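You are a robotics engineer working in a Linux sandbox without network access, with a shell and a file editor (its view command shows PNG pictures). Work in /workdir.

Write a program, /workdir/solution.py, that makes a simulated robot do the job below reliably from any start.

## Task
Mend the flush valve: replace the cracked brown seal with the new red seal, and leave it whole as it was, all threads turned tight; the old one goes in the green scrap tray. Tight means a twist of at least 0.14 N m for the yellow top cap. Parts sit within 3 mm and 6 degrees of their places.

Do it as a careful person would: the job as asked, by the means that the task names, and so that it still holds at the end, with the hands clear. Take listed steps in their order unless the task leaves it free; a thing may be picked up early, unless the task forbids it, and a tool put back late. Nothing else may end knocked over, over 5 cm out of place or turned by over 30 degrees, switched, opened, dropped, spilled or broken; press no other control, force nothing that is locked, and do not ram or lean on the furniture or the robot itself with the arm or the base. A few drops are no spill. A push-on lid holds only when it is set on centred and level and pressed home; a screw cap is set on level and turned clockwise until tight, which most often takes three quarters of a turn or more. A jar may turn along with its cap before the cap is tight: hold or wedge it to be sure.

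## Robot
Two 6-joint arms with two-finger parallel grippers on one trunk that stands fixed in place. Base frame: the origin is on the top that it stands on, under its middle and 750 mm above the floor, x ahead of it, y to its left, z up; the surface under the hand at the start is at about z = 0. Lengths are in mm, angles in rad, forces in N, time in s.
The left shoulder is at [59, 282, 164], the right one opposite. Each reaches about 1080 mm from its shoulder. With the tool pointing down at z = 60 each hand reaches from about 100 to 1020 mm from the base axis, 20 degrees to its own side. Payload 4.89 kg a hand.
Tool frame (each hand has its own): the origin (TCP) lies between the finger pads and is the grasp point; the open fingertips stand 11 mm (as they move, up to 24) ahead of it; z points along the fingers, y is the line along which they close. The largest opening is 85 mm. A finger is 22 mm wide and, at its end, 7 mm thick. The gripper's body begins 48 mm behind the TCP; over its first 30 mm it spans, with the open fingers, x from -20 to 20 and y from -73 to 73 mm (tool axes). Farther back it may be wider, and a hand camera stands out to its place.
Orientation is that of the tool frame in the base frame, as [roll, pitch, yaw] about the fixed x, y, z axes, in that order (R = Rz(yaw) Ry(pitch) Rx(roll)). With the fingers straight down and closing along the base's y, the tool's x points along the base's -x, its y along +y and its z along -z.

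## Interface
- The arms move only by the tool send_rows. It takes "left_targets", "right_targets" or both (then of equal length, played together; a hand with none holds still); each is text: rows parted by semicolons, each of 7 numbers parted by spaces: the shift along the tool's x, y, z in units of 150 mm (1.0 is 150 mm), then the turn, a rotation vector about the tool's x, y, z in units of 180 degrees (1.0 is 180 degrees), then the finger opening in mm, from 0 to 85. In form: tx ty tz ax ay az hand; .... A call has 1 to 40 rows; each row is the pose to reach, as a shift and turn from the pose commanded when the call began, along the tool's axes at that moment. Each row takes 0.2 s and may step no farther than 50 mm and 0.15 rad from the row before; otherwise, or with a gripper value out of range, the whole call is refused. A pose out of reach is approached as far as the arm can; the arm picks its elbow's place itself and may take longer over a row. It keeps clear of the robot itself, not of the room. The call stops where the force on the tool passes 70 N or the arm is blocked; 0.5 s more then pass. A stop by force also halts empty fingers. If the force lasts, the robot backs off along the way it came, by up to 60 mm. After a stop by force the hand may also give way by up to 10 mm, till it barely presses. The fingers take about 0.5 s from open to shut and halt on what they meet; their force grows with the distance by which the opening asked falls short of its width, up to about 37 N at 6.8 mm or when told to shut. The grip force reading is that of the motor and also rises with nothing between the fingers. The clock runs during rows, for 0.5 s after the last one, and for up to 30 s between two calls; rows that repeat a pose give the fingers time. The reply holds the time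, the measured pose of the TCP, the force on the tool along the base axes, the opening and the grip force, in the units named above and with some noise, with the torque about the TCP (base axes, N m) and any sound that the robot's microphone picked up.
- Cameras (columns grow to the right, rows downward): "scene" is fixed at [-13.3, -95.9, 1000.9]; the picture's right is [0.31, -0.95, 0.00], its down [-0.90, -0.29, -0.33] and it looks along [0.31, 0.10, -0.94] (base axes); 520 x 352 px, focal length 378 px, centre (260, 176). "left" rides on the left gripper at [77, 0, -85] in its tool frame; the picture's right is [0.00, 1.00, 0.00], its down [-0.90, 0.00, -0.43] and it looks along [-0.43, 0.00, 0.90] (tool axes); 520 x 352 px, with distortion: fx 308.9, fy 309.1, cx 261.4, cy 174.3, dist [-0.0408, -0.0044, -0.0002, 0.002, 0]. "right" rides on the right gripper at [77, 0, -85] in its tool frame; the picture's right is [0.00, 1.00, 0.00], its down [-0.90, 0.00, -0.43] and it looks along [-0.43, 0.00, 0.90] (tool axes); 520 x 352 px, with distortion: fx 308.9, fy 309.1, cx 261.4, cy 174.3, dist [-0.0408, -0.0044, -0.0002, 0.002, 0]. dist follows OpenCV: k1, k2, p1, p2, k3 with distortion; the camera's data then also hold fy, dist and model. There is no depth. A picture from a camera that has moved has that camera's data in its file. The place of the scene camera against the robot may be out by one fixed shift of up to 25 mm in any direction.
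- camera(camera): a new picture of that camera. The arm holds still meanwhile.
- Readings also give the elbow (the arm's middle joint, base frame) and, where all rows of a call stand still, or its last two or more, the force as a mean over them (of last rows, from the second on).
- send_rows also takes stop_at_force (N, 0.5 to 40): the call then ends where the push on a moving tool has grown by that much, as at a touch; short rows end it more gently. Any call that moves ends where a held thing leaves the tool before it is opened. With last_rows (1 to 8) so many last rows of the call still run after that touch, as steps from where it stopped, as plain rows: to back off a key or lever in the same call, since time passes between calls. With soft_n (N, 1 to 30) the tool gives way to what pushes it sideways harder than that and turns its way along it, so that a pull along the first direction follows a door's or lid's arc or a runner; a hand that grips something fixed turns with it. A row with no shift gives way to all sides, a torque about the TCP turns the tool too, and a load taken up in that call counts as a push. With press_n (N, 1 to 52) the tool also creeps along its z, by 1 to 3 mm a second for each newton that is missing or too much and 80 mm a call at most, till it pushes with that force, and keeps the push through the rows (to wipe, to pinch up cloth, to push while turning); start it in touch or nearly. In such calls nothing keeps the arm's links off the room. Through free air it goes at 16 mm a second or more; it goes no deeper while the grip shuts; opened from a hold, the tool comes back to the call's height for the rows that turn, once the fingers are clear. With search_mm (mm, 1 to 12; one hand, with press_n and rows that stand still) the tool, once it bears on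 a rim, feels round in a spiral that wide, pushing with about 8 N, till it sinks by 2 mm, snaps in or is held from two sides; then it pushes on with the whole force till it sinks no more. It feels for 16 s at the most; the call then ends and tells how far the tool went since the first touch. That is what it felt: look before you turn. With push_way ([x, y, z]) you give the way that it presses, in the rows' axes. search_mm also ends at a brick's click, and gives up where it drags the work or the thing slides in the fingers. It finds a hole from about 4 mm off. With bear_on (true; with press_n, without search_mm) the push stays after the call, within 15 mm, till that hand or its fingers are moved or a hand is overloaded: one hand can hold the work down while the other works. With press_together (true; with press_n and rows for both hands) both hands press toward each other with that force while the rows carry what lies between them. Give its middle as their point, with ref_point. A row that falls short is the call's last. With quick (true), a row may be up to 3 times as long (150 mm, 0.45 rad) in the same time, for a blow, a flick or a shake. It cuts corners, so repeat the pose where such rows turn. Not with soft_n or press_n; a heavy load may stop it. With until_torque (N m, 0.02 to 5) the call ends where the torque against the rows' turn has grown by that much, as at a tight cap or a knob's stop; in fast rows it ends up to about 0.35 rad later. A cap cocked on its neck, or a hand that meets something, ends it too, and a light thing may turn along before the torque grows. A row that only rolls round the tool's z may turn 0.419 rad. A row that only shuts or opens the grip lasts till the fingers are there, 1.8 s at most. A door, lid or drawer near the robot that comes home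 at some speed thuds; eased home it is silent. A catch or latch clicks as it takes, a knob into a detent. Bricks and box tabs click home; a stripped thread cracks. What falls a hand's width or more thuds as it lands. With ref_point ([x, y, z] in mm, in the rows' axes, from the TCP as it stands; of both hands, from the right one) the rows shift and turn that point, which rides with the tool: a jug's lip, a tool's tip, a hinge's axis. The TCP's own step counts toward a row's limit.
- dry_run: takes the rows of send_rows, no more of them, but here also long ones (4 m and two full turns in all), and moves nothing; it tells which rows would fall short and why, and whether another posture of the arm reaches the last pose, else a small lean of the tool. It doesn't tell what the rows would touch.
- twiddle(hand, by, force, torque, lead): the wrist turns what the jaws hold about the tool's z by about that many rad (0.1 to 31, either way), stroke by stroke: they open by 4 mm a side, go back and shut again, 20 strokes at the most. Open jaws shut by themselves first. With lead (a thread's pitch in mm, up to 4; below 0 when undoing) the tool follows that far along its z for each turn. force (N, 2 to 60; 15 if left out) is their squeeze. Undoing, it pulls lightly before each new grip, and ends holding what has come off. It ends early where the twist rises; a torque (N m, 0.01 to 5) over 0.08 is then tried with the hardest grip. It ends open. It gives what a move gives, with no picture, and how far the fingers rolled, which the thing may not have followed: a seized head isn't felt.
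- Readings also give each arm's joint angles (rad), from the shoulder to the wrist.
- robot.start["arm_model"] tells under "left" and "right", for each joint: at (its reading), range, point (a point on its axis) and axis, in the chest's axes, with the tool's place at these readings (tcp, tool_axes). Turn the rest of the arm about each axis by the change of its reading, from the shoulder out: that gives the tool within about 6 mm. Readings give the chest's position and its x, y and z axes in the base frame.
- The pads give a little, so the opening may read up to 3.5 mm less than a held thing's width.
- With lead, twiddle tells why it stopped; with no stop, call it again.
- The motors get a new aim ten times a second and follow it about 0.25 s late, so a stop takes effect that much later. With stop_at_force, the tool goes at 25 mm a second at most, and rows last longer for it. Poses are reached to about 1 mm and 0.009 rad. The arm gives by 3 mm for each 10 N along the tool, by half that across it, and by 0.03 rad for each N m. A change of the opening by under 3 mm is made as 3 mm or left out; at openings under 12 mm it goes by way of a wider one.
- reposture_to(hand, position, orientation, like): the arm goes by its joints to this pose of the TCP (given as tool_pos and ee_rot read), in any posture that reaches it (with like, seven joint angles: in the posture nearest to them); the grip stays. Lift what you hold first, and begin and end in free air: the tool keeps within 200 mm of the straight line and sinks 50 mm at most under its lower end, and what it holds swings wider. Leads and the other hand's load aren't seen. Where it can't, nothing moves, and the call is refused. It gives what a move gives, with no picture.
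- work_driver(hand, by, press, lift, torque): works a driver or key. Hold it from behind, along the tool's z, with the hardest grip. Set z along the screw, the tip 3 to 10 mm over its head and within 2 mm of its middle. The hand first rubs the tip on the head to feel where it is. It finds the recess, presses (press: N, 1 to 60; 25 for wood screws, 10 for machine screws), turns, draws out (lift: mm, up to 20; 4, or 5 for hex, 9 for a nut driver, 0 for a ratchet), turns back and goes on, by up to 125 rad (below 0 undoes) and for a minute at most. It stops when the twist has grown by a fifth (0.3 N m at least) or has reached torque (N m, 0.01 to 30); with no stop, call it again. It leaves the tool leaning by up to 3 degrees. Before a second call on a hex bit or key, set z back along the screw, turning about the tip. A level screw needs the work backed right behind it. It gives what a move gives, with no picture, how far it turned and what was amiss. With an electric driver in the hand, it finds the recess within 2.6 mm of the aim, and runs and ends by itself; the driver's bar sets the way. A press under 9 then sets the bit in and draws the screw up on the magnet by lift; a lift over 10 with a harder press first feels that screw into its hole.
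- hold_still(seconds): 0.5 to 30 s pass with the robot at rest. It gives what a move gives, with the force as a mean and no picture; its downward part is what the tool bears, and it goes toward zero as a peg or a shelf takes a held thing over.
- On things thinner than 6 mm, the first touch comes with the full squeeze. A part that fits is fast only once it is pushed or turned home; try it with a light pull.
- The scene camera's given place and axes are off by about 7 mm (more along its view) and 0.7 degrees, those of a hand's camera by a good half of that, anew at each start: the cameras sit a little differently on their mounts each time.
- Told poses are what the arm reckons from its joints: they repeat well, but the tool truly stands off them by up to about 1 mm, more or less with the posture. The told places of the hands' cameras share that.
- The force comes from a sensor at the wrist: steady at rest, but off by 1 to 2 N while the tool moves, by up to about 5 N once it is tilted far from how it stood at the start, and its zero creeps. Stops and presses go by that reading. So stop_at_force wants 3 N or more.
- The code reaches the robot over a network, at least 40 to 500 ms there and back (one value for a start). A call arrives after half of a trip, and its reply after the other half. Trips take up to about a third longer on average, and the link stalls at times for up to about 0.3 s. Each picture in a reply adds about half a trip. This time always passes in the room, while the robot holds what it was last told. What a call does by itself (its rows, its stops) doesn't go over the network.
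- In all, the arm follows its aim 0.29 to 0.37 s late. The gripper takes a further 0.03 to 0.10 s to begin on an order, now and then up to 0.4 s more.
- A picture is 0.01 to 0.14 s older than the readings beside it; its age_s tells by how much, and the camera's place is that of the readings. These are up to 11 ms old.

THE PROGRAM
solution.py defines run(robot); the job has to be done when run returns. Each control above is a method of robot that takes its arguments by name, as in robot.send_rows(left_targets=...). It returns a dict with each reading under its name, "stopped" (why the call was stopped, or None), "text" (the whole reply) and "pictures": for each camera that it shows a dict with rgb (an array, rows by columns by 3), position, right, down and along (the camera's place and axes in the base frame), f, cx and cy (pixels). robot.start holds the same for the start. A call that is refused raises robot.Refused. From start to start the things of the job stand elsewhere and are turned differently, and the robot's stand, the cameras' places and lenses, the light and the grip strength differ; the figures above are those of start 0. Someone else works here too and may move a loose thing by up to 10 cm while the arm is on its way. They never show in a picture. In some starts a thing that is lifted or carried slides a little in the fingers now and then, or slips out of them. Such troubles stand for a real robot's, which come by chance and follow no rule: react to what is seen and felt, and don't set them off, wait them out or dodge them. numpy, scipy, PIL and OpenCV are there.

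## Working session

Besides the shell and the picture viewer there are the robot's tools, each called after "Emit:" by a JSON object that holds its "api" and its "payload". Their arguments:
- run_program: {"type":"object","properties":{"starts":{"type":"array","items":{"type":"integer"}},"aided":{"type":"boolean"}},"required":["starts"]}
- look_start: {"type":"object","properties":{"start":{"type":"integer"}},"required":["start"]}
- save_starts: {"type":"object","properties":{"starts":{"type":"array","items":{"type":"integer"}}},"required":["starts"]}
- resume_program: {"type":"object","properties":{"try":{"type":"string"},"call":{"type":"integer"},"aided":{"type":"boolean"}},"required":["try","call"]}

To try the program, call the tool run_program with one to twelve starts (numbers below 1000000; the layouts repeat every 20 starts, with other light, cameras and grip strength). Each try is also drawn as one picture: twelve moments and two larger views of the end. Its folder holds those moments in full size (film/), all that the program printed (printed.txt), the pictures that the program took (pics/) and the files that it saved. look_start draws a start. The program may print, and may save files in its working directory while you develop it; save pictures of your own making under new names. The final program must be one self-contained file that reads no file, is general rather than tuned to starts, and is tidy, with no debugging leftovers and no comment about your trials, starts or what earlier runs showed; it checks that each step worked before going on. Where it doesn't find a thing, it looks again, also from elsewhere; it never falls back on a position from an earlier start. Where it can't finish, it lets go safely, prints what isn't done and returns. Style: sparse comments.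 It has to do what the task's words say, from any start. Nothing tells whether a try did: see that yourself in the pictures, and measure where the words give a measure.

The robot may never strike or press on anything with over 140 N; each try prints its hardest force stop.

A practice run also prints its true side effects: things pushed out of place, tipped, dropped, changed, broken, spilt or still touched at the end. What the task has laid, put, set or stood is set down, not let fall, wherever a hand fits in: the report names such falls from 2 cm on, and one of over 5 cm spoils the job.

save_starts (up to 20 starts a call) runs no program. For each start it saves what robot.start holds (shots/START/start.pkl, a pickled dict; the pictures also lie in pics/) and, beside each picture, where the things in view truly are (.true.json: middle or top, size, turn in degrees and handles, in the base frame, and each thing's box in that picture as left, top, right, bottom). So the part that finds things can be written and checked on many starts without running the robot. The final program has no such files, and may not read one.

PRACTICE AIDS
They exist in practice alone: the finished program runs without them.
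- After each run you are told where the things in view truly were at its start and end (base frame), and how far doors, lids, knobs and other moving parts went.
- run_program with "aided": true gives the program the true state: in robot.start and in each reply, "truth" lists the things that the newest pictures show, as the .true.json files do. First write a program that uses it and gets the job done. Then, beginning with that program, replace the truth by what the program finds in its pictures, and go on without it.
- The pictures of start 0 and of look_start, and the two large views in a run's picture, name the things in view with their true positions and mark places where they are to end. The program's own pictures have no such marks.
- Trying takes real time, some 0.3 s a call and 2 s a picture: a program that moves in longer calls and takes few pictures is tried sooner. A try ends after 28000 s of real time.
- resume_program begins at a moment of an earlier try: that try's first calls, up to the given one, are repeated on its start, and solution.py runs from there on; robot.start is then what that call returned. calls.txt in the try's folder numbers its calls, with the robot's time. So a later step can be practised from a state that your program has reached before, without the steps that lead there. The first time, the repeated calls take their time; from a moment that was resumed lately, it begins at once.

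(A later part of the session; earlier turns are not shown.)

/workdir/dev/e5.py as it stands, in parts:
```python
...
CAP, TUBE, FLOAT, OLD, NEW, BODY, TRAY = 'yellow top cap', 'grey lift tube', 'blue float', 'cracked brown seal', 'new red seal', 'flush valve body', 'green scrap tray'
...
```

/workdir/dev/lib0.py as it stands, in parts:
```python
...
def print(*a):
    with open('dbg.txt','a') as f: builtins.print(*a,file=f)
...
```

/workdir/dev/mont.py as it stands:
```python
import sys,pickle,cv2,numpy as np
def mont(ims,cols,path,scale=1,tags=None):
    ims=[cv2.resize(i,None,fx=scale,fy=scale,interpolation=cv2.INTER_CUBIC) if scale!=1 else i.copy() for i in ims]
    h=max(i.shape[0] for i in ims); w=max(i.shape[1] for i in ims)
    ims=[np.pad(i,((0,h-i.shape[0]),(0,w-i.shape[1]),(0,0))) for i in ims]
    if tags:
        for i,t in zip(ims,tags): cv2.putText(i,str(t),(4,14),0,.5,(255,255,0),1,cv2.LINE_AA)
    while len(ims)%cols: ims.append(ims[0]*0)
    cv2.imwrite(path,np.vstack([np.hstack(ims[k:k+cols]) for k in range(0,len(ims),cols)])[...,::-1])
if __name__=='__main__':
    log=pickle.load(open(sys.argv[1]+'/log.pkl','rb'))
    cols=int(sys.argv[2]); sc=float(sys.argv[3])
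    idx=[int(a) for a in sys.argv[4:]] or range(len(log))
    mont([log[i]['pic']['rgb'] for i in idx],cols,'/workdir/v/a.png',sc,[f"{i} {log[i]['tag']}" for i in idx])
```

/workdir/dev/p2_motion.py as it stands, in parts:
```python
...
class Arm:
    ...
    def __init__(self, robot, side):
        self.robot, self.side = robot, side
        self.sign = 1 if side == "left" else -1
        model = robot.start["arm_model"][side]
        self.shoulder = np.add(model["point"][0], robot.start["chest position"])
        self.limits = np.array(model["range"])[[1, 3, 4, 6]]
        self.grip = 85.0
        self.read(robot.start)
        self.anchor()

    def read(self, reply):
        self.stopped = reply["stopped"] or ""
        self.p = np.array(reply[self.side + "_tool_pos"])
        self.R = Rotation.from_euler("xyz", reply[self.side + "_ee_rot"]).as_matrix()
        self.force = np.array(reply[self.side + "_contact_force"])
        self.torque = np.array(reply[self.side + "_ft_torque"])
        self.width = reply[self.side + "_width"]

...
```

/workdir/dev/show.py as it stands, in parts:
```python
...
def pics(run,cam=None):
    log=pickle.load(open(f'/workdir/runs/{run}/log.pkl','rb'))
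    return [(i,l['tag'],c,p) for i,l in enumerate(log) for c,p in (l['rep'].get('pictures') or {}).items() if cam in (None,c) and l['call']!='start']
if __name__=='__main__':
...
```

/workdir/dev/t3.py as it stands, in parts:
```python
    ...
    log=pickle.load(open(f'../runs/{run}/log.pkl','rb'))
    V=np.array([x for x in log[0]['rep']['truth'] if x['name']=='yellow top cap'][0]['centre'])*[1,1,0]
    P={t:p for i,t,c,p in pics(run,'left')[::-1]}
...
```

View /workdir/v/a.png

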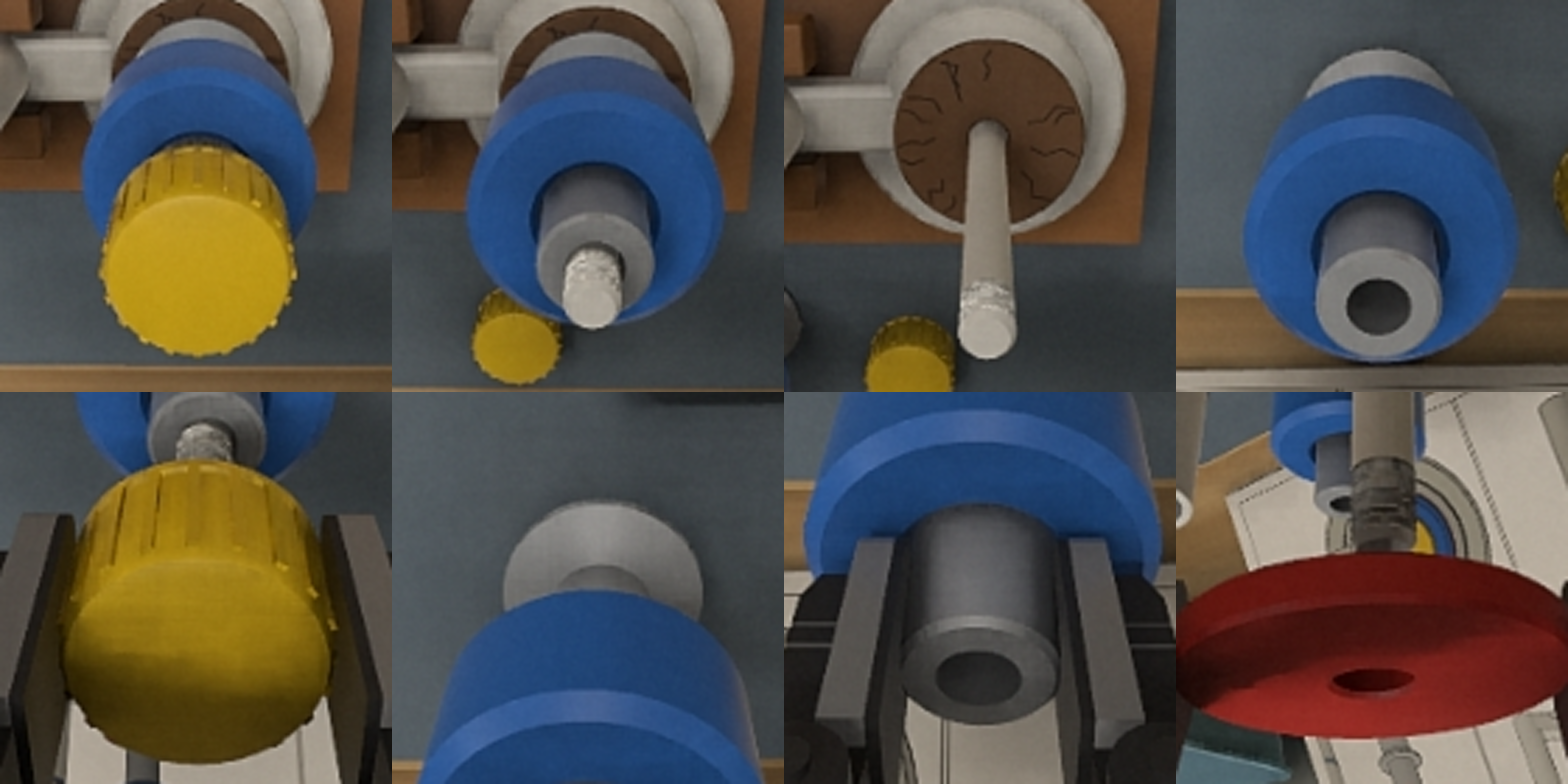

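```bash
cd /workdir/dev; cat > p1_head.py <<'E'
"""Mend the flush valve: swap its cracked seal for the new one and screw it together again.

One arm does the work, guided by its hand camera. Lengths are in mm, angles in rad, forces in N.
A part's frame has its origin in the middle of its underside and its z along its axis.
"""
from dataclasses import dataclass
from typing import NamedTuple

import cv2
import numpy as np
from scipy.spatial.transform import Rotation

X, Y, Z = UPRIGHT = np.eye(3)
DEGREE = np.pi / 180


class Trouble(Exception):
    """A step did not go as planned."""


class Slipped(Trouble):
    """The held part left the fingers."""


# ---------------------------------------------------------------- geometry

class Pose(NamedTuple):
    p: np.ndarray
    R: np.ndarray = UPRIGHT

    def __matmul__(self, other):
        return Pose(self.p + self.R @ other.p, self.R @ other.R)

    def inverse(self):
        return Pose(-self.p @ self.R, self.R.T)

    def shifted(self, by):
        return Pose(self.p + by, self.R)

    def turned(self, R, pivot):
        return Pose(pivot + R @ (self.p - pivot), R @ self.R)

    def along(self, distance):
        return self.p + distance * self.axis

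    @property
    def axis(self):
        return self.R[:, 2]

    @property
    def tilt(self):
        return angle_between(self.axis, Z)


def unit(v):
    return v / np.maximum(np.linalg.norm(v, axis=-1, keepdims=True), 1e-9)


def turn(vector):
    return Rotation.from_rotvec(vector).as_matrix()


def wrap(angle):
    return (angle + np.pi) % (2 * np.pi) - np.pi


def heading(v):
    return np.arctan2(v[..., 1], v[..., 0])


def towards(angle):
    return np.stack([np.cos(angle), np.sin(angle), np.zeros_like(angle)], -1)


def around(count):
    return np.arange(count) * 2 * np.pi / count


def at_height(point, z):
    return np.array([point[0], point[1], z], float)


def apart(a, b):
    """Distance as seen from above."""
    return float(np.hypot(a[0] - b[0], a[1] - b[1]))


def angle_between(a, b):
    return float(np.arctan2(np.linalg.norm(np.cross(a, b)), a @ b))


def swing(a, b):
    """The least turn that takes direction a to direction b."""
    return turn(unit(np.cross(a, b)) * angle_between(a, b))


def tool(azimuth, lean=0.0):
    """Tool axes: fingers down, camera toward the azimuth, wrist leaning to the camera's side."""
    return turn(azimuth * Z) @ turn(lean * Y) @ np.diag([1.0, -1.0, -1.0])


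def fingertip(width):
    """How far the fingertips stand ahead of the TCP at this opening."""
    return 24 - 13 * (width / 85) ** 2.4


def depth(beyond):
    return np.linalg.norm(np.maximum(beyond, 0), axis=-1) + np.minimum(beyond.max(-1), 0)


def box(frame, low, high):
    """Distance function of a box, given by two corners in a frame."""
    def distance(points):
        local = (points - frame.p) @ frame.R
        return depth(np.maximum(low - local, local - high))
    return distance


def cylinder(frame, radius, low, high):
    """Distance function of a cylinder round a frame's z."""
    def distance(points):
        x, y, z = np.moveaxis((points - frame.p) @ frame.R, -1, 0)
        return depth(np.stack([np.hypot(x, y) - radius, np.maximum(low - z, z - high)], -1))
    return distance


def union(solids):
    return lambda points: np.min([solid(points) for solid in solids], 0)
E
cat > p4_vision.py <<'E'


# ---------------------------------------------------------------- vision

COLOURS = {
    "yellow": lambda r, g, b: (b < 0.45 * g) & (g > 0.66 * r) & (g < r),
    "blue": lambda r, g, b: (b > 1.25 * g) & (b > 1.55 * r),
    "red": lambda r, g, b: (r > 2.1 * g) & (r > 2.1 * b) & (g < 1.6 * b),
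    "green": lambda r, g, b: (g > 1.3 * r) & (g > 1.3 * b),
    "brown": lambda r, g, b: (r > 1.27 * g) & (r < 2.0 * g) & (g > 1.1 * b) & (g < 2.0 * b),
    "grey": lambda r, g, b: (r < 1.45 * b) & (b < 1.45 * r) & (r < 1.25 * g),
}
VIVID = ("yellow", "blue", "red", "green")


class Drum(NamedTuple):
    """A cylinder with chamfered rims, one piece of a part's shape."""
    colour: str
    radius: float
    low: float
    high: float
    chamfer: float = 0.0
    bore: float = 0.0

    def rings(self):
        r, c = self.radius, self.chamfer
        profile = ((r - c, self.low), (r, self.low + c), (r, self.high - c), (r - c, self.high))
        return np.concatenate([radius * towards(around(72)) + height * Z for radius, height in profile])

    def solid(self, pose):
        return cylinder(pose, self.radius, self.low, self.high)


class View:
    """A picture and its camera. The mount is the camera's error of place, in its own axes."""

    def __init__(self, picture, mount=np.zeros(6), screens=()):
        self.rgb = np.asarray(picture["rgb"], np.float32)
        self.told = Pose(np.array(picture["position"]),
                         np.column_stack([picture[axis] for axis in ("right", "down", "along")]))
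        self.focal = np.array([picture["f"], picture.get("fy", picture["f"])])
        self.centre = np.array([picture["cx"], picture["cy"]])
        self.distortion = np.array(picture.get("dist", np.zeros(5)), float)
        self.size = np.array(self.rgb.shape[1::-1])
        self.screens = list(screens)
        self.masks = {}
        self.remount(mount)

    def remount(self, mount):
        self.camera = self.told @ Pose(mount[:3], turn(mount[3:]))

    def project(self, points):
        local = (points - self.camera.p) @ self.camera.R
        x, y = np.moveaxis(np.clip(local[..., :2] / np.maximum(local[..., 2:], 1), -1.5, 1.5), -1, 0)
        k1, k2, p1, p2, k3 = self.distortion
        r2 = x * x + y * y
        radial = 1 + r2 * (k1 + r2 * (k2 + r2 * k3))
        bent = [x * radial + 2 * p1 * x * y + p2 * (r2 + 2 * x * x),
                y * radial + 2 * p2 * x * y + p1 * (r2 + 2 * y * y)]
        return np.stack(bent, -1) * self.focal + self.centre

    def on_plane(self, pixels, z):
        """Where the rays through these pixels meet a level plane."""
        bent = ((np.reshape(pixels, (-1, 1, 2)) - self.centre) / self.focal).astype(float)
        flat = cv2.undistortPoints(bent, np.eye(3), self.distortion)[:, 0]
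        rays = np.column_stack([flat, np.ones(len(flat))]) @ self.camera.R.T
        return self.camera.p + rays * (z - self.camera.p[2]) / np.minimum(rays[:, 2:], -1e-3)

    def shows(self, points, screens=()):
        """Which of the points lie in the picture with no known solid before them."""
        pixels = self.project(points)
        shown = ((pixels > 3) & (pixels < self.size - 4)).all(-1)
        rays = np.linspace(self.camera.p, points, 60)[12:-1]
        for solid in (*self.screens, *screens):
            shown &= solid(rays).min(0) > 0
        return shown

    def mask(self, colour):
        if colour not in self.masks:
            smooth = cv2.GaussianBlur(self.rgb, (0, 0), 0.8) + 1
            found = COLOURS[colour](*np.moveaxis(smooth, -1, 0)) & (smooth.max(-1) > 22)
            self.masks[colour] = found.astype(np.float32)
        return self.masks[colour]

    def blobs(self, colour, least=25):
        """The pixels of each patch of this colour, largest first."""
        count, labels, stats, _ = cv2.connectedComponentsWithStats(self.mask(colour).astype(np.uint8))
        areas = stats[:, cv2.CC_STAT_AREA]
        return [np.argwhere(labels == label)[:, ::-1].astype(float)
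                for label in sorted(range(1, count), key=lambda label: -areas[label]) if areas[label] >= least]

    def sample(self, image, pixels):
        return cv2.remap(image, pixels.astype(np.float32), None, cv2.INTER_LINEAR,
                         borderMode=cv2.BORDER_REPLICATE)

    def outline(self, drum, pose):
        """Points of the drum that lie on its edges in the picture, and the edges' outward normals there."""
        rings = drum.rings()
        pixels = self.project(pose.p + rings @ pose.R.T)
        loops = [(rings[cv2.convexHull(pixels.astype(np.float32), returnPoints=False)[:, 0]], 1)]
        eye = (self.camera.p - pose.p) @ pose.axis
        if drum.bore and not drum.low < eye < drum.high:
            loops.append((drum.bore * towards(around(36)) + np.clip(eye, drum.low, drum.high) * Z, -1))
        points, normals = [], []
        for loop, sense in loops:
            loop = np.concatenate([loop, loop[:1]])
            pixels = self.project(pose.p + loop @ pose.R.T)
            run = np.r_[0, np.linalg.norm(np.diff(pixels, axis=0), axis=1).cumsum()]
            marks = np.linspace(0, run[-1], int(np.clip(run[-1] / 3, 12, 120)), endpoint=False)
            points.append(np.column_stack([np.interp(marks, run, column) for column in loop.T]))
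            pixels = self.project(pose.p + points[-1] @ pose.R.T)
            normal = unit(np.roll(pixels, 1, 0) - np.roll(pixels, -1, 0))[:, ::-1] * (1, -1)
            normals.append(normal * sense * np.sign((normal * (pixels - pixels.mean(0))).sum()))
        return np.concatenate(points), np.concatenate(normals)

    def edges(self, pixels, normals, colour, reach):
        """For each pixel, how far along its normal this colour ends; NaN where it does not."""
        steps = np.arange(-reach - 2.5, reach + 2.6, 0.5)
        lines = pixels[:, None] + steps[:, None] * normals[:, None]
        beside = normals[:, None, ::-1] * (1, -1)
        profile = np.mean([self.sample(self.rgb, lines + side * beside) for side in (-1, 0, 1)], 0)
        slope = np.linalg.norm(profile[:, 6:-2] - profile[:, 2:-6], axis=-1)
        before, peak, after = slope[:, :-2], slope[:, 1:-1], slope[:, 2:]
        member = self.sample(self.mask(colour), lines)
        belongs = member[:, :-10] * (1 - member[:, 10:] if colour in VIVID else 1)
        offsets = steps[5:-5]
        score = np.sqrt(peak) * np.exp(-(offsets / reach) ** 2)
        score *= (belongs > 0.5) & (peak >= before) & (peak >= after) & (peak > 10)
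        best = np.arange(len(pixels)), score.argmax(1)
        fine = 0.25 * (after - before) / np.maximum(2 * peak - before - after, 1e-3)
        return np.where(score[best] > 0, offsets[best[1]] + fine[best], np.nan)


@dataclass
class Guess:
    """A shape at a pose, free to shift and to turn about a pivot by about so much along the pivot's axes."""
    shape: tuple
    pose: Pose
    shift: tuple
    swivel: tuple = (0, 0, 0)
    pivot: Pose = None
    support: float = 0.0
    seen: float = 0.0

    def moved(self, amounts):
        pivot = self.pivot or Pose(self.pose.along((self.shape[0].low + self.shape[0].high) / 2))
        turned = self.pose.turned(turn(pivot.R @ (amounts[3:] * self.swivel)), pivot.p)
        return turned.shifted(pivot.R @ (amounts[:3] * self.shift))


def fit(guesses, views, reaches=(12, 6, 3, 2), mount_spread=None):
    """Move the guesses till their outlines lie on the pictures' edges; with a spread, the camera's mount too.

    Each guess is told what share of its outline is in view (seen) and what share of that
    lies on an edge (support). Returns the mount.
    """
    state = np.zeros((len(guesses) + (mount_spread is not None), 6))

    def poses(state):
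        if mount_spread is not None:
            for view in views:
                view.remount(state[-1] * mount_spread)
        return [guess.moved(amounts) for guess, amounts in zip(guesses, state)]

    def misses(state):
        now = poses(state)
        return np.concatenate([((view.project(now[index].p + points @ now[index].R.T) - edge) * normals).sum(1)
                               for index, view, points, normals, edge in matches])

    for reach in reaches:
        now, matches, counts = poses(state), [], np.full((len(guesses), 3), 1e-9)
        drums = [(index, drum) for index, guess in enumerate(guesses) for drum in guess.shape]
        vivid_only = reach > 6 and any(drum.colour in VIVID for _, drum in drums)
        for view in views:
            for index, drum in drums:
                if vivid_only and drum.colour not in VIVID:
                    continue
                points, normals = view.outline(drum, now[index])
                placed = now[index].p + points @ now[index].R.T
                shown = view.shows(placed, [other.solid(now[i]) for i, other in drums if other is not drum])
                counts[index, :2] += len(shown), shown.sum()
                if shown.any():
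                    points, normals, pixels = points[shown], normals[shown], view.project(placed[shown])
                    offsets = view.edges(pixels, normals, drum.colour, reach)
                    found = ~np.isnan(offsets)
                    counts[index, 2] += (np.abs(offsets[found]) < 1.3).sum()
                    edge = pixels + offsets[:, None] * normals
                    matches.append((index, view, points[found], normals[found], edge[found]))
        if not matches:
            break
        miss = misses(state)
        nudges = 1e-3 * np.eye(state.size).reshape(-1, *state.shape)
        slopes = np.column_stack([(misses(state + nudge) - miss) / 1e-3 for nudge in nudges])
        step = np.zeros(state.size)
        for _ in range(6):
            weighted = slopes.T / (1 + ((miss + slopes @ step) / (reach / 3)) ** 2)
            step = -np.linalg.solve(weighted @ slopes + np.eye(state.size), weighted @ miss + state.ravel())
        state += step.reshape(state.shape)
    for guess, pose, (total, shown, agreed) in zip(guesses, poses(state), counts):
        guess.pose, guess.seen, guess.support = pose, shown / total, agreed / max(shown, 15)
    return None if mount_spread is None else state[-1] * mount_spread
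E
cat > vt.py <<'E'
import pickle,glob,time,sys
import numpy as np
exec(open('/workdir/dev/p1_head.py').read()+open('/workdir/dev/p4_vision.py').read())
from mont import mont
np.set_printoptions(linewidth=200,suppress=True,precision=2)
def fingers(hand,w):
    tip=fingertip(w)
    return [box(hand,(-12,min(a,b),tip-75),(12,max(a,b),tip+.5)) for s in(-1,1) for a,b in [(s*(w/2+.3),s*(w/2+9))]]+[box(hand,(-20,min(a,b),-80),(20,max(a,b),tip-32)) for s in(-1,1) for a,b in [(s*(w/2+1),s*75)]]
def load(run):
    log=pickle.load(open(f'/workdir/runs/{run}/log.pkl','rb')); out={}
    for l in log:
        r=l['rep']
        if 'left_tool_pos' in r: hand=Pose(np.array(r['left_tool_pos']),Rotation.from_euler('xyz',r['left_ee_rot']).as_matrix()); w=r['left_width']
        if l['call']=='camera' and 'left' in r['pictures'] and l['tag'] not in out:
            out[l['tag']]=dict(pic=r['pictures']['left'],hand=hand,w=w,truth={t['name']:t for t in r.get('truth',[])})
    V=np.array([x for x in log[0]['rep']['truth'] if x['name']=='yellow top cap'][0]['centre'])*[1,1,0]
    return V,out
def view(d,mount=np.zeros(6)): return View(d['pic'],mount,fingers(d['hand'],d['w']))
def draw(v,guesses,s=3,crop=None):
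    im=cv2.resize(v.rgb.astype(np.uint8),None,fx=s,fy=s,interpolation=cv2.INTER_CUBIC); allp=[]
    for g in guesses:
        for d in g.shape:
            pts,n=v.outline(d,g.pose); P=g.pose.p+pts@g.pose.R.T; px=v.project(P); allp.append(px)
            sh=v.shows(P,[o.solid(h.pose) for h in guesses for o in h.shape if o is not d]); off=v.edges(px,n,d.colour,2)
            for q,a,o in zip(px,sh,off):
                c=(128,0,255) if not a else (0,255,0) if abs(o)<1.3 else (255,0,0)
                cv2.circle(im,tuple(((q+.5)*s-.5).round().astype(int)),1,c,-1)
    if crop:
        a=np.concatenate(allp); c=(a.max(0)+a.min(0))/2; x,y=(np.clip(c-crop/2,0,v.size-crop)*s).astype(int); im=im[y:y+crop*s,x:x+crop*s]
    return im
SPREAD=np.array([3,3,3,.005,.005,.005])
E
cat > t4.py <<'E'
from vt import *
CAP=(Drum('yellow',18,0,22,1),); FLOAT=(Drum('blue',27,0,34,2.5),); NEW=(Drum('red',28,0,6,.3,6.25),); FL=(Drum('grey',45,44,48,1),); PIPE=(Drum('grey',13,100,178,0,11),)
ims=[]
for run in ['009_start19','009_start2']+[f'010_start{i}' for i in (1,3,4,5,6,8)]:
    V,D=load(run); t=time.time()
    vs=[view(D[k]) for k in('above','above90','above270','atcap')]
    gs=[Guess(CAP,Pose(V+179*Z+[3,-3,0]),(8,8,.3)),Guess(FLOAT,Pose(V+124*Z+[3,-3,0]),(8,8,.3)),Guess(NEW,Pose(V+[-27,-193,22]),(8,8,.3))]
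    m=fit(gs,vs,(25,15,8,4,3,2,2),SPREAD)
    print(run,m[:3],m[3:]/DEGREE,[g.pose.p-V for g in gs],np.array([g.support for g in gs]),round(time.time()-t,1))
    if not ims: ims=[draw(v,gs[:2],2,190) for v in vs]
mont(ims,4,'/workdir/v/a.png')
E
python3 t4.py | sed 's/array//g'
```

```text
009_start19 [ 0.86 -0.38  3.33] [-0.37 -0.18 -0.11] [([ -0.04,  -0.19, 179.06]), ([ -0.01,  -0.25, 124.24]), ([ -29.99, -191.39,   21.74])] [0.91 0.75 0.79] 0.5
009_start2 [ 2.55  2.49 -4.31] [ 0.04  0.08 -0.02] [([ -0.69,   0.74, 178.8 ]), ([ -0.67,   0.71, 124.23]), ([ -31.39, -189.81,   21.92])] [0.85 0.56 0.72] 0.5
010_start1 [ 3.52 -3.42 -4.09] [-0.24  0.43  0.13] [([  0.29,  -0.41, 178.76]), ([  0.26,  -0.42, 124.31]), ([ -29.49, -190.86,   21.91])] [0.9  0.51 0.67] 0.4
010_start3 [1.37 0.19 5.22] [-0.06 -0.09 -0.08] [([  0.11,   0.1 , 178.89]), ([  0.15,   0.12, 124.25]), ([ -32.  , -190.32,   21.9 ])] [0.91 0.68 0.7 ] 0.4
010_start4 [4.97 0.67 0.11] [-0.47  0.2   0.04] [([ -0.18,   0.12, 178.93]), ([ -0.12,   0.06, 124.18]), ([ -29.82, -191.35,   21.89])] [0.93 0.56 0.74] 0.5
010_start5 [-0.59  1.22 -0.52] [-0.26 -0.31 -0.17] [([ -0.18,   0.12, 178.85]), ([ -0.26,   0.06, 124.29]), ([ -30.37, -190.97,   21.85])] [0.89 0.83 0.76] 0.4
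010_start6 [ 1.2   1.68 -9.13] [0.04 0.28 0.11] [([ -0.13,  -0.21, 178.82]), ([ -0.12,  -0.29, 124.22]), ([ -30.13, -191.01,   21.87])] [0.93 0.68 0.69] 0.4
010_start8 [-0.24  0.01  2.89] [0.03 0.16 0.06] [([ -0.37,   0.28, 178.81]), ([ -0.4 ,   0.28, 124.38]), ([ -30.19, -190.04,   21.84])] [0.87 0.77 0.75] 0.5
```

View /workdir/v/a.png

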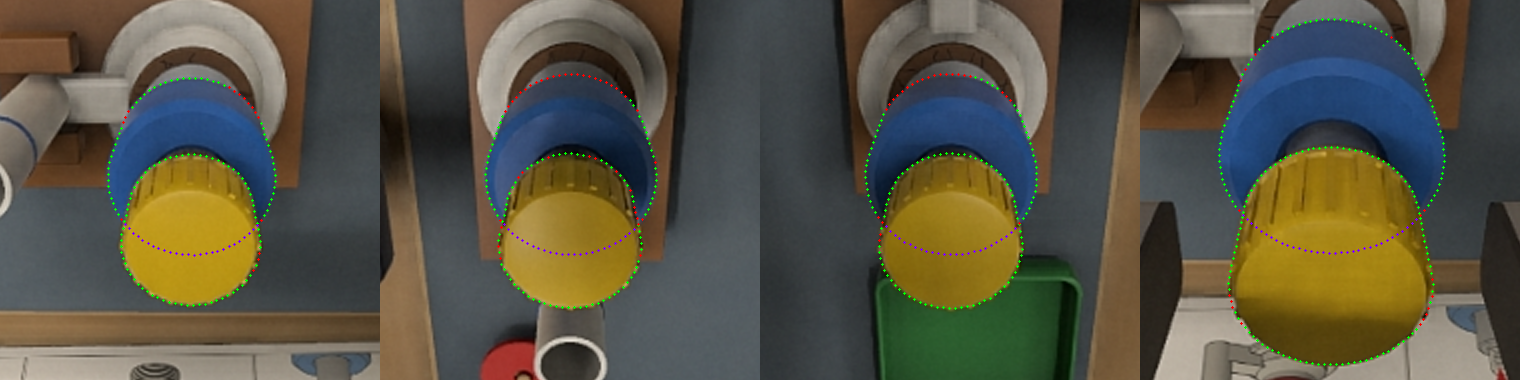

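```bash
cd /workdir/dev; sed -i 's/(b > 1.25 \* g) & (b > 1.55 \* r)/(b > 1.19 * g) \& (b > 1.36 * r)/' p4_vision.py; sed -i 's/^SPREAD=.*/SPREAD=np.array([2.5,2.5,5,.005,.005,.005])/' vt.py; cat > t4.py <<'E'
from vt import *
CAP=(Drum('yellow',18,0,22,1),); FLOAT=(Drum('blue',27,0,34,2.5),); NEW=(Drum('red',28,0,6,.3,6.25),); OLD=(Drum('brown',28,0,6,.3,6.25),)
TUBE=(Drum('grey',11,46,100,1,6),Drum('grey',22,0,3,.5)); ROD=(Drum('grey',5,100,192,.8),)
ims=[]
def err(g,d,name,h): return (g.pose.along(h)-d['truth'][name]['centre']).round(1).tolist() if name in d['truth'] else None
for run in ['009_start19','009_start2']+[f'010_start{i}' for i in (1,3,4,6)]:
    V,D=load(run); t=time.time()
    vs=[view(D[k]) for k in('above','above90','above270','atcap')]
    gs=[Guess(CAP,Pose(V+179*Z+[3,-3,0]),(8,8,.3)),Guess(FLOAT,Pose(V+124*Z+[3,-3,0]),(8,8,.3)),Guess(NEW,Pose(V+[-27,-193,22]),(8,8,.3))]
    m=fit(gs,vs,(25,15,8,4,3,2,2),SPREAD); print(run,m[:3],[round(g.support,2) for g in gs])
    for tag,shape,name,h in [('capup',CAP,'yellow top cap',11),('caplow',CAP,'yellow top cap',11),('capset',CAP,'yellow top cap',11),('griptube',TUBE,'grey lift tube',50),('tubeup',TUBE,'grey lift tube',50),('tubelow',TUBE,'grey lift tube',50),('pretube',TUBE,'grey lift tube',50),('rod',OLD,'cracked brown seal',3),('oldup',OLD,'cracked brown seal',3),('oldlow',OLD,'cracked brown seal',3),('prenew',NEW,'new red seal',3),('gripnew',NEW,'new red seal',3),('newover',NEW,'new red seal',3),('tubeover',TUBE,'grey lift tube',50)]:
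        if tag not in D or name not in D[tag]['truth']: continue
        d=D[tag]; v=view(d,m); c=np.array(d['truth'][name]['centre'])
        held=tag not in('capset','pretube','rod','prenew')
        if held:
            c0=d['hand'].along({11:13,50:57,3:13}[h]); P=Pose(c0-h*Z)
            mk=lambda sh,P,e=0: Guess(sh,P,(3,1,3),(.02,.15,.02),d['hand'].shifted(13*d['hand'].axis))
        else: P=Pose(c-h*Z+[2,2,0]); mk=lambda sh,P: Guess(sh,P,(5,5,.5))
        if shape is TUBE:
            g=mk(TUBE+(Drum('blue',27,46,80,2.5),),P); fit([g],[v],(40,25,15,8,4,3,2))
        else: g=mk(shape,P); fit([g],[v],(20,12,6,3,2))
        print('  ',tag,err(g,d,name,h),'tilt',round(g.pose.tilt/DEGREE,1),d['truth'][name]['tilt'],'sup',round(g.support,2))
        if run=='009_start19' and tag in('capup','tubeup','tubelow','oldlow','newover','tubeover','pretube'): ims.append(draw(v,[g],2,196))
    if 'rod' in D:
        d=D['rod']; v=view(d,m); g=Guess(ROD,Pose(V),(3,3,.3)); fit([g],[v],(8,4,2,2)); print('   rod',g.pose.p-V,np.array(d['truth']['cracked brown seal']['centre'])-V,g.support)
        if run=='009_start19': ims.append(draw(v,[g],2,196))
mont(ims,4,'/workdir/v/a.png')
E
python3 t4.py | sed 's/array//g; s/, /,/g' | paste -sd' ' | sed 's/ 0\([01]\)\([09]\)_/\n0\1\2_/g' | tr -s ' '
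```

```text
009_start19 [ 0.86 -0.36 3.33] [np.float64(0.92),np.float64(0.92),np.float64(0.79)] capup [-4.5,-0.4,3.2] tilt 25.9 1 sup 0.82 caplow [-4.4,-0.2,4.0] tilt 26.8 1 sup 0.52 capset [0.1,-0.3,-0.6] tilt 0.0 0 sup 0.89 griptube [0.3,0.2,1.5] tilt 0.3 0 sup 0.8 tubeup [-0.0,-0.3,0.8] tilt 0.3 0 sup 0.9 tubelow [0.5,-0.4,1.1] tilt 10.2 10 sup 0.88 pretube [0.3,0.1,0.2] tilt 0.0 0 sup 0.91 rod [-0.2,-0.0,0.1] tilt 0.0 0 sup 0.85 oldup [-3.1,-2.1,-0.6] tilt 1.3 1 sup 0.71 oldlow [-5.9,-0.7,-0.4] tilt 1.8 1 sup 0.59 prenew [-0.8,-0.3,-0.2] tilt 0.0 0 sup 0.9 gripnew [-4.3,-0.3,-0.4] tilt 1.8 2 sup 0.82 newover [2.9,-3.3,-0.1] tilt 2.3 2 sup 0.79 tubeover [-0.6,0.4,1.7] tilt 5.0 5 sup 0.83 rod [0.72 0.51 0.04] [ 1. 1. 75.] 0.9122807017559249
009_start2 [ 2.53 2.5 -4.33] [np.float64(0.85),np.float64(0.72),np.float64(0.73)] capup [-0.9,0.9,0.1] tilt 8.6 1 sup 0.79 caplow [-5.3,1.1,2.7] tilt 22.4 1 sup 0.64 capset [-1.0,0.8,-0.5] tilt 0.0 0 sup 0.92 griptube [-1.0,0.9,0.8] tilt 0.1 0 sup 0.79 tubeup [-0.8,0.7,0.9] tilt 0.6 0 sup 0.82 tubelow [1.0,0.8,-0.5] tilt 20.6 19 sup 0.82 rod [-1.0,1.5,-0.2] tilt 0.0 0 sup 0.81 oldup [1.4,-8.7,-2.5] tilt 1.2 3 sup 0.55 rod [-1.45 1.55 0.04] [-1. 0. 75.] 0.9245283018882164
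010_start1 [ 3.49 -3.4 -4.23] [np.float64(0.89),np.float64(0.71),np.float64(0.69)] capup [-0.0,-0.4,0.2] tilt 3.1 1 sup 0.76 caplow [0.9,0.0,0.2] tilt 1.5 1 sup 0.63 capset [0.2,0.2,-0.4] tilt 0.0 0 sup 0.87 griptube [0.3,-0.7,1.2] tilt 0.2 0 sup 0.75 tubeup [0.4,-0.9,0.6] tilt 0.7 0 sup 0.8
010_start3 [1.37 0.19 5.23] [np.float64(0.91),np.float64(0.84),np.float64(0.69)] capup [-2.9,0.0,1.9] tilt 21.6 1 sup 0.74 caplow [-2.5,0.2,1.7] tilt 20.3 1 sup 0.54 capset [-0.3,0.0,-0.6] tilt 0.0 0 sup 0.93 griptube [-0.0,-0.5,1.2] tilt 0.3 0 sup 0.84 tubeup [0.2,-0.2,1.2] tilt 0.6 0 sup 0.87
010_start4 [4.91 0.69 0.06] [np.float64(0.94),np.float64(0.79),np.float64(0.74)] capup [-2.8,0.5,1.3] tilt 18.8 1 sup 0.78 caplow [0.2,0.4,0.0] tilt 2.2 1 sup 0.68 capset [-0.2,-0.2,-0.6] tilt 0.0 0 sup 0.96 griptube [0.3,-0.2,0.8] tilt 0.5 0 sup 0.87 tubeup [0.1,0.1,0.6] tilt 0.8 0 sup 0.91
010_start6 [ 1.17 1.7 -9.21] [np.float64(0.93),np.float64(0.84),np.float64(0.7)] capup [-3.1,0.0,2.7] tilt 20.8 1 sup 0.78 caplow [-0.0,-0.6,0.1] tilt 1.9 1 sup 0.65 capset [-0.3,-0.6,-0.6] tilt 0.0 0 sup 0.87 griptube [-0.3,-0.3,0.7] tilt 0.3 0 sup 0.79
```

View /workdir/v/a.png

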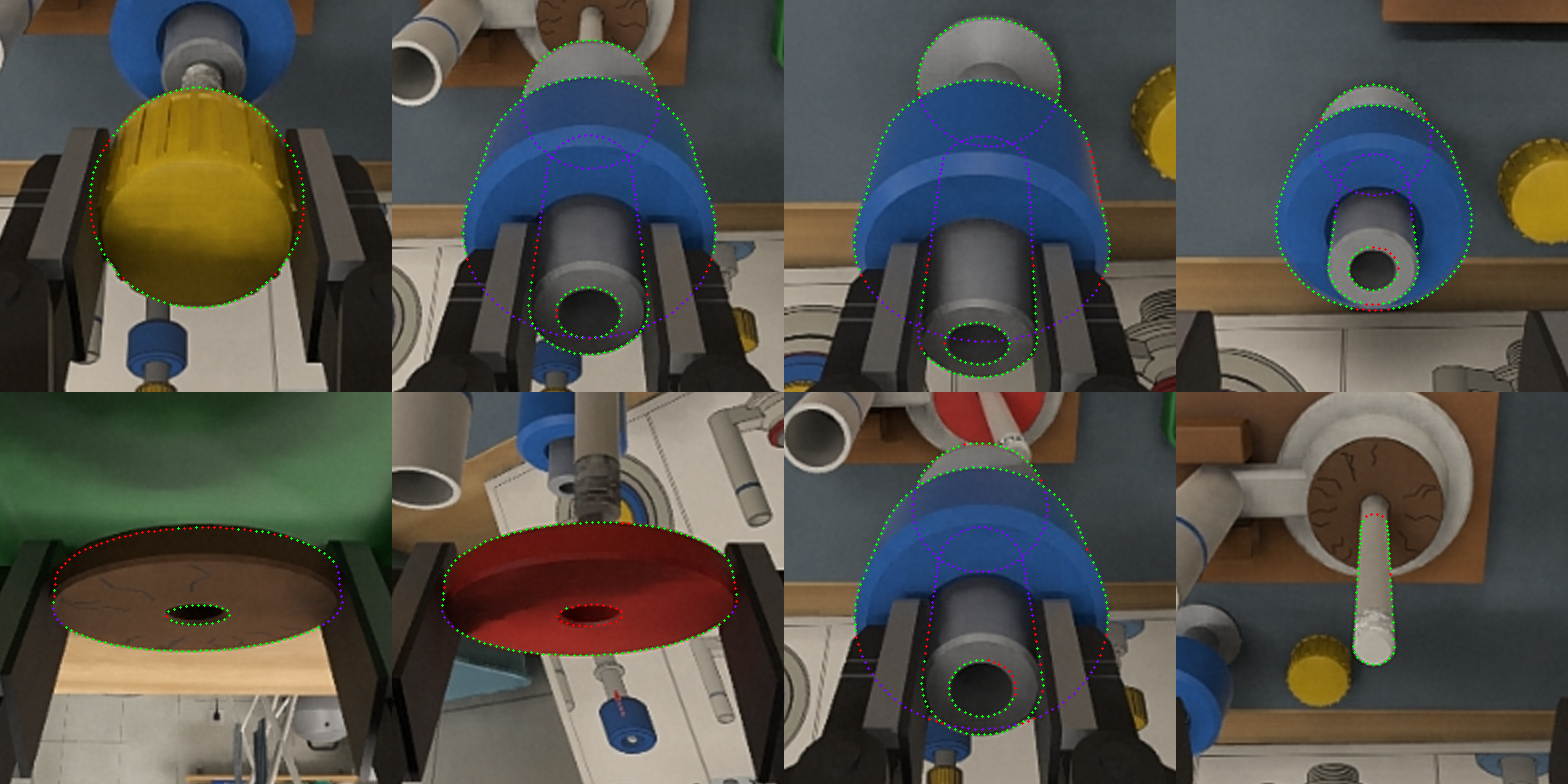

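```bash
cd /workdir/dev; python3 - <<'E'
s=open('p4_vision.py').read()
a=s.index("class Drum("); b=s.index("class View:")
s=s[:a]+'''class Drum(NamedTuple):
    """A cylinder with chamfered rims, one piece of a part's shape; rings are circles seen on its faces."""
    colour: str
    radius: float
    low: float
    high: float
    chamfer: float = 0.0
    rings: tuple = ()
    squash: tuple = (1, 1, 1)

    def circle(self, radius, height):
        return (radius * towards(around(72)) + height * Z) * self.squash

    def corners(self):
        r, c = self.radius, self.chamfer
        profile = ((r - c, self.low), (r, self.low + c), (r, self.high - c), (r - c, self.high))
        return np.concatenate([self.circle(*corner) for corner in profile])

    def solid(self, pose):
        return cylinder(pose, self.radius, self.low, self.high)


'''+s[b:]
a=s.index("    def outline("); b=s.index("@dataclass\nclass Guess")
s=s[:a]+'''    def outline(self, drum, pose):
        """Points of the drum on its edges in the picture, the edges' normals there, and which are outermost."""
        corners = drum.corners()
        pixels = self.project(pose.p + corners @ pose.R.T).astype(np.float32)
        hull = cv2.convexHull(pixels, returnPoints=False)[:, 0]
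        loops = [corners[hull]]
        eye = (self.camera.p - pose.p) @ pose.axis
        if not drum.low - 20 < eye < drum.high + 20:
            loops += [drum.circle(radius, np.clip(eye, drum.low, drum.high)) for radius in drum.rings]
        found = []
        for index, loop in enumerate(loops):
            loop = np.concatenate([loop, loop[:1]])
            steps = np.diff(self.project(pose.p + loop @ pose.R.T), axis=0)
            run = np.r_[0, np.linalg.norm(steps, axis=1).cumsum()]
            marks = np.linspace(0, run[-1], int(np.clip(run[-1] / 3, 12, 120)), endpoint=False)
            points = np.column_stack([np.interp(marks, run, column) for column in loop.T])
            curve = self.project(pose.p + points @ pose.R.T)
            normals = unit(np.roll(curve, 1, 0) - np.roll(curve, -1, 0))[:, ::-1] * (1, -1)
            normals *= np.sign((normals * (curve - curve.mean(0))).sum())
            keep = [index == 0 or cv2.pointPolygonTest(pixels[hull], tuple(pixel), True) > 4 for pixel in curve]
            found.append((points[keep], normals[keep], np.full(sum(keep), index == 0)))
        return (np.concatenate(column) for column in zip(*found))

    def edges(self, pixels, normals, outermost, colour, reach):
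        """For each pixel, how far along its normal an edge of this colour lies; NaN where none does."""
        steps = np.arange(-reach - 2.5, reach + 2.6, 0.5)
        lines = pixels[:, None] + steps[:, None] * normals[:, None]
        beside = normals[:, None, ::-1] * (1, -1)
        profile = np.mean([self.sample(self.rgb, lines + side * beside) for side in (-1, 0, 1)], 0)
        slope = np.linalg.norm(profile[:, 6:-2] - profile[:, 2:-6], axis=-1)
        before, peak, after = slope[:, :-2], slope[:, 1:-1], slope[:, 2:]
        member = self.sample(self.mask(colour), lines) > 0.5
        inside, outside = member[:, :-10], member[:, 10:]
        ending = inside * (1 - outside * (colour in VIVID) * (1.0 if reach > 6 else 0.4))
        offsets = steps[5:-5]
        score = np.where(outermost[:, None], ending, (inside | outside) * (reach <= 6))
        score *= np.sqrt(peak) * np.exp(-(offsets / reach) ** 2) * (peak >= np.maximum(before, after)) * (peak > 8)
        best = np.arange(len(pixels)), score.argmax(1)
        fine = 0.25 * (after - before) / np.maximum(2 * peak - before - after, 1e-3)
        return np.where(score[best] > 0, offsets[best[1]] + fine[best], np.nan)


'''+s[b:]
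s=s.replace("points, normals = view.outline(drum, now[index])","points, normals, outermost = view.outline(drum, now[index])").replace("view.edges(pixels, normals, drum.colour, reach)","view.edges(pixels, normals, outermost[shown], drum.colour, reach)")
open('p4_vision.py','w').write(s)
s=open('vt.py').read()
s=s.replace("pts,n=v.outline","pts,n,om=v.outline").replace("v.edges(px,n,d.colour,2)","v.edges(px,n,om,d.colour,2)")
open('vt.py','w').write(s)
E
cat > t4.py <<'E'
from vt import *
CAP=(Drum('yellow',18,0,22,1,(17.3,)),); FLOAT=(Drum('blue',27,0,34,2.5),); NEW=(Drum('red',28,0,6,.3,(6.25,27.8)),); OLD=(Drum('brown',28,0,6,.3,(6.25,27.8)),)
ims=[]
def err(g,d,name,h): return ((g.pose.along(h)-d['truth'][name]['centre'])@d['hand'].R).round(1).tolist()
for run in ['009_start19','009_start2']+[f'010_start{i}' for i in (1,3,4,6,5,8)]:
    V,D=load(run); t=time.time()
    vs=[view(D[k]) for k in('above','above90','above270','atcap')]
    gs=[Guess(CAP,Pose(V+179*Z+[3,-3,0]),(8,8,.3)),Guess(FLOAT,Pose(V+124*Z+[3,-3,0]),(8,8,.3)),Guess(NEW,Pose(V+[-27,-193,22]),(8,8,.3))]
    m=fit(gs,vs,(25,15,8,4,3,2,2),SPREAD); print(run,m[:3],gs[0].pose.p-V,np.array([g.support for g in gs]))
    for tag,shape,name,h in [('capup',CAP,'yellow top cap',11),('caplow',CAP,'yellow top cap',11),('oldup',OLD,'cracked brown seal',3),('oldlow',OLD,'cracked brown seal',3),('gripnew',NEW,'new red seal',3),('newover',NEW,'new red seal',3)]:
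        if tag not in D or name not in D[tag]['truth']: continue
        d=D[tag]; v=view(d,m); H=d['hand']
        for sq in ([(1,1,1)] if h==11 else [(1,d['w']/56,1),(1.02,d['w']/56,1),(56/d['w'],d['w']/56,1)]):
            P=Pose(H.along(13)-h*Z,turn(Z*(heading(H.R[:,1])+np.pi/2)))
            g=Guess((shape[0]._replace(squash=sq),),P,(3,1,3),(.02,.1,.02),H.shifted(13*H.axis)); fit([g],[v],(6,5,4,3,2,2))
            print('  ',tag,err(g,d,name,h),'t',round(g.pose.tilt/DEGREE,1),d['truth'][name]['tilt'],'s',round(g.support,2))
        if len(ims)<8: ims.append(draw(v,[g],2,176))
mont(ims,4,'/workdir/v/a.png')
E
python3 t4.py | sed 's/array//g; s/, /,/g' | paste -sd' ' | sed 's/ 0\([01]\)\([09]\)_/\n0\1\2_/g' | tr -s ' '
```

```text
009_start19 [ 0.88 -0.39 3.31] [ -0.03 -0.17 179.02] [0.81 0.92 0.8 ] capup [0.3,-0.5,-0.3] t 1.2 1 s 0.79 caplow [-1.7,0.1,2.0] t 1.9 1 s 0.6 oldup [0.3,-0.2,-1.4] t 1.5 1 s 0.84 oldup [0.2,-0.2,-1.3] t 1.7 1 s 0.83 oldup [-0.2,-0.2,-0.9] t 2.2 1 s 0.85 oldlow [0.7,-0.4,-2.4] t 0.6 1 s 0.65 oldlow [0.3,-0.3,-1.9] t 0.7 1 s 0.65 oldlow [-0.2,-0.2,-1.5] t 1.2 1 s 0.67 gripnew [-1.5,0.2,0.3] t 1.9 2 s 0.91 gripnew [-1.7,0.2,0.5] t 1.9 2 s 0.92 gripnew [-1.9,0.2,0.6] t 2.0 2 s 0.91 newover [-1.2,-0.7,-0.7] t 1.9 2 s 0.94 newover [-1.4,-0.7,-0.5] t 1.9 2 s 0.94 newover [-1.7,-0.7,-0.3] t 2.0 2 s 0.95
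009_start2 [ 2.48 2.29 -4.57] [ -0.8 0.68 178.88] [0.8 0.72 0.72] capup [0.3,1.0,-0.0] t 1.4 1 s 0.85 caplow [1.4,1.0,0.5] t 1.1 1 s 0.76 oldup [0.9,-0.3,-1.5] t 2.6 3 s 0.68 oldup [0.8,-0.3,-1.3] t 2.6 3 s 0.7 oldup [0.5,-0.3,-1.1] t 2.9 3 s 0.67
010_start1 [ 3.48 -3.52 -4.41] [ 0.24 -0.4 178.79] [0.8 0.71 0.7 ] capup [-0.0,-0.4,-0.4] t 1.3 1 s 0.81 caplow [-0.7,-0.1,-0.2] t 1.1 1 s 0.81
010_start3 [1.39 0.14 5.1 ] [ 0.06 0.12 178.86] [0.83 0.87 0.7 ] capup [-0.1,0.1,-0.1] t 2.1 1 s 0.74 caplow [-0.2,0.3,0.0] t 2.2 1 s 0.65
010_start4 [ 5. 0.64 -0.02] [ -0.21 0.19 178.94] [0.84 0.79 0.75] capup [0.4,0.5,-0.0] t 0.7 1 s 0.87 caplow [-0.3,0.5,-0.1] t 1.1 1 s 0.84
010_start6 [ 1.25 1.49 -9.34] [ -0.21 -0.17 178.91] [0.82 0.85 0.71] capup [-0.4,0.1,-0.0] t 1.4 1 s 0.8 caplow [0.1,-0.6,0.1] t 1.2 1 s 0.83
010_start5 [-0.54 1.3 -0.56] [ -0.18 0.15 178.84] [0.81 0.93 0.76] capup [0.6,0.1,-1.3] t 3.2 0 s 0.8
010_start8 [-0.12 -0.02 2.84] [ -0.4 0.34 178.8 ] [0.79 0.93 0.76] capup [0.4,0.1,-0.6] t 3.1 0 s 0.84
```

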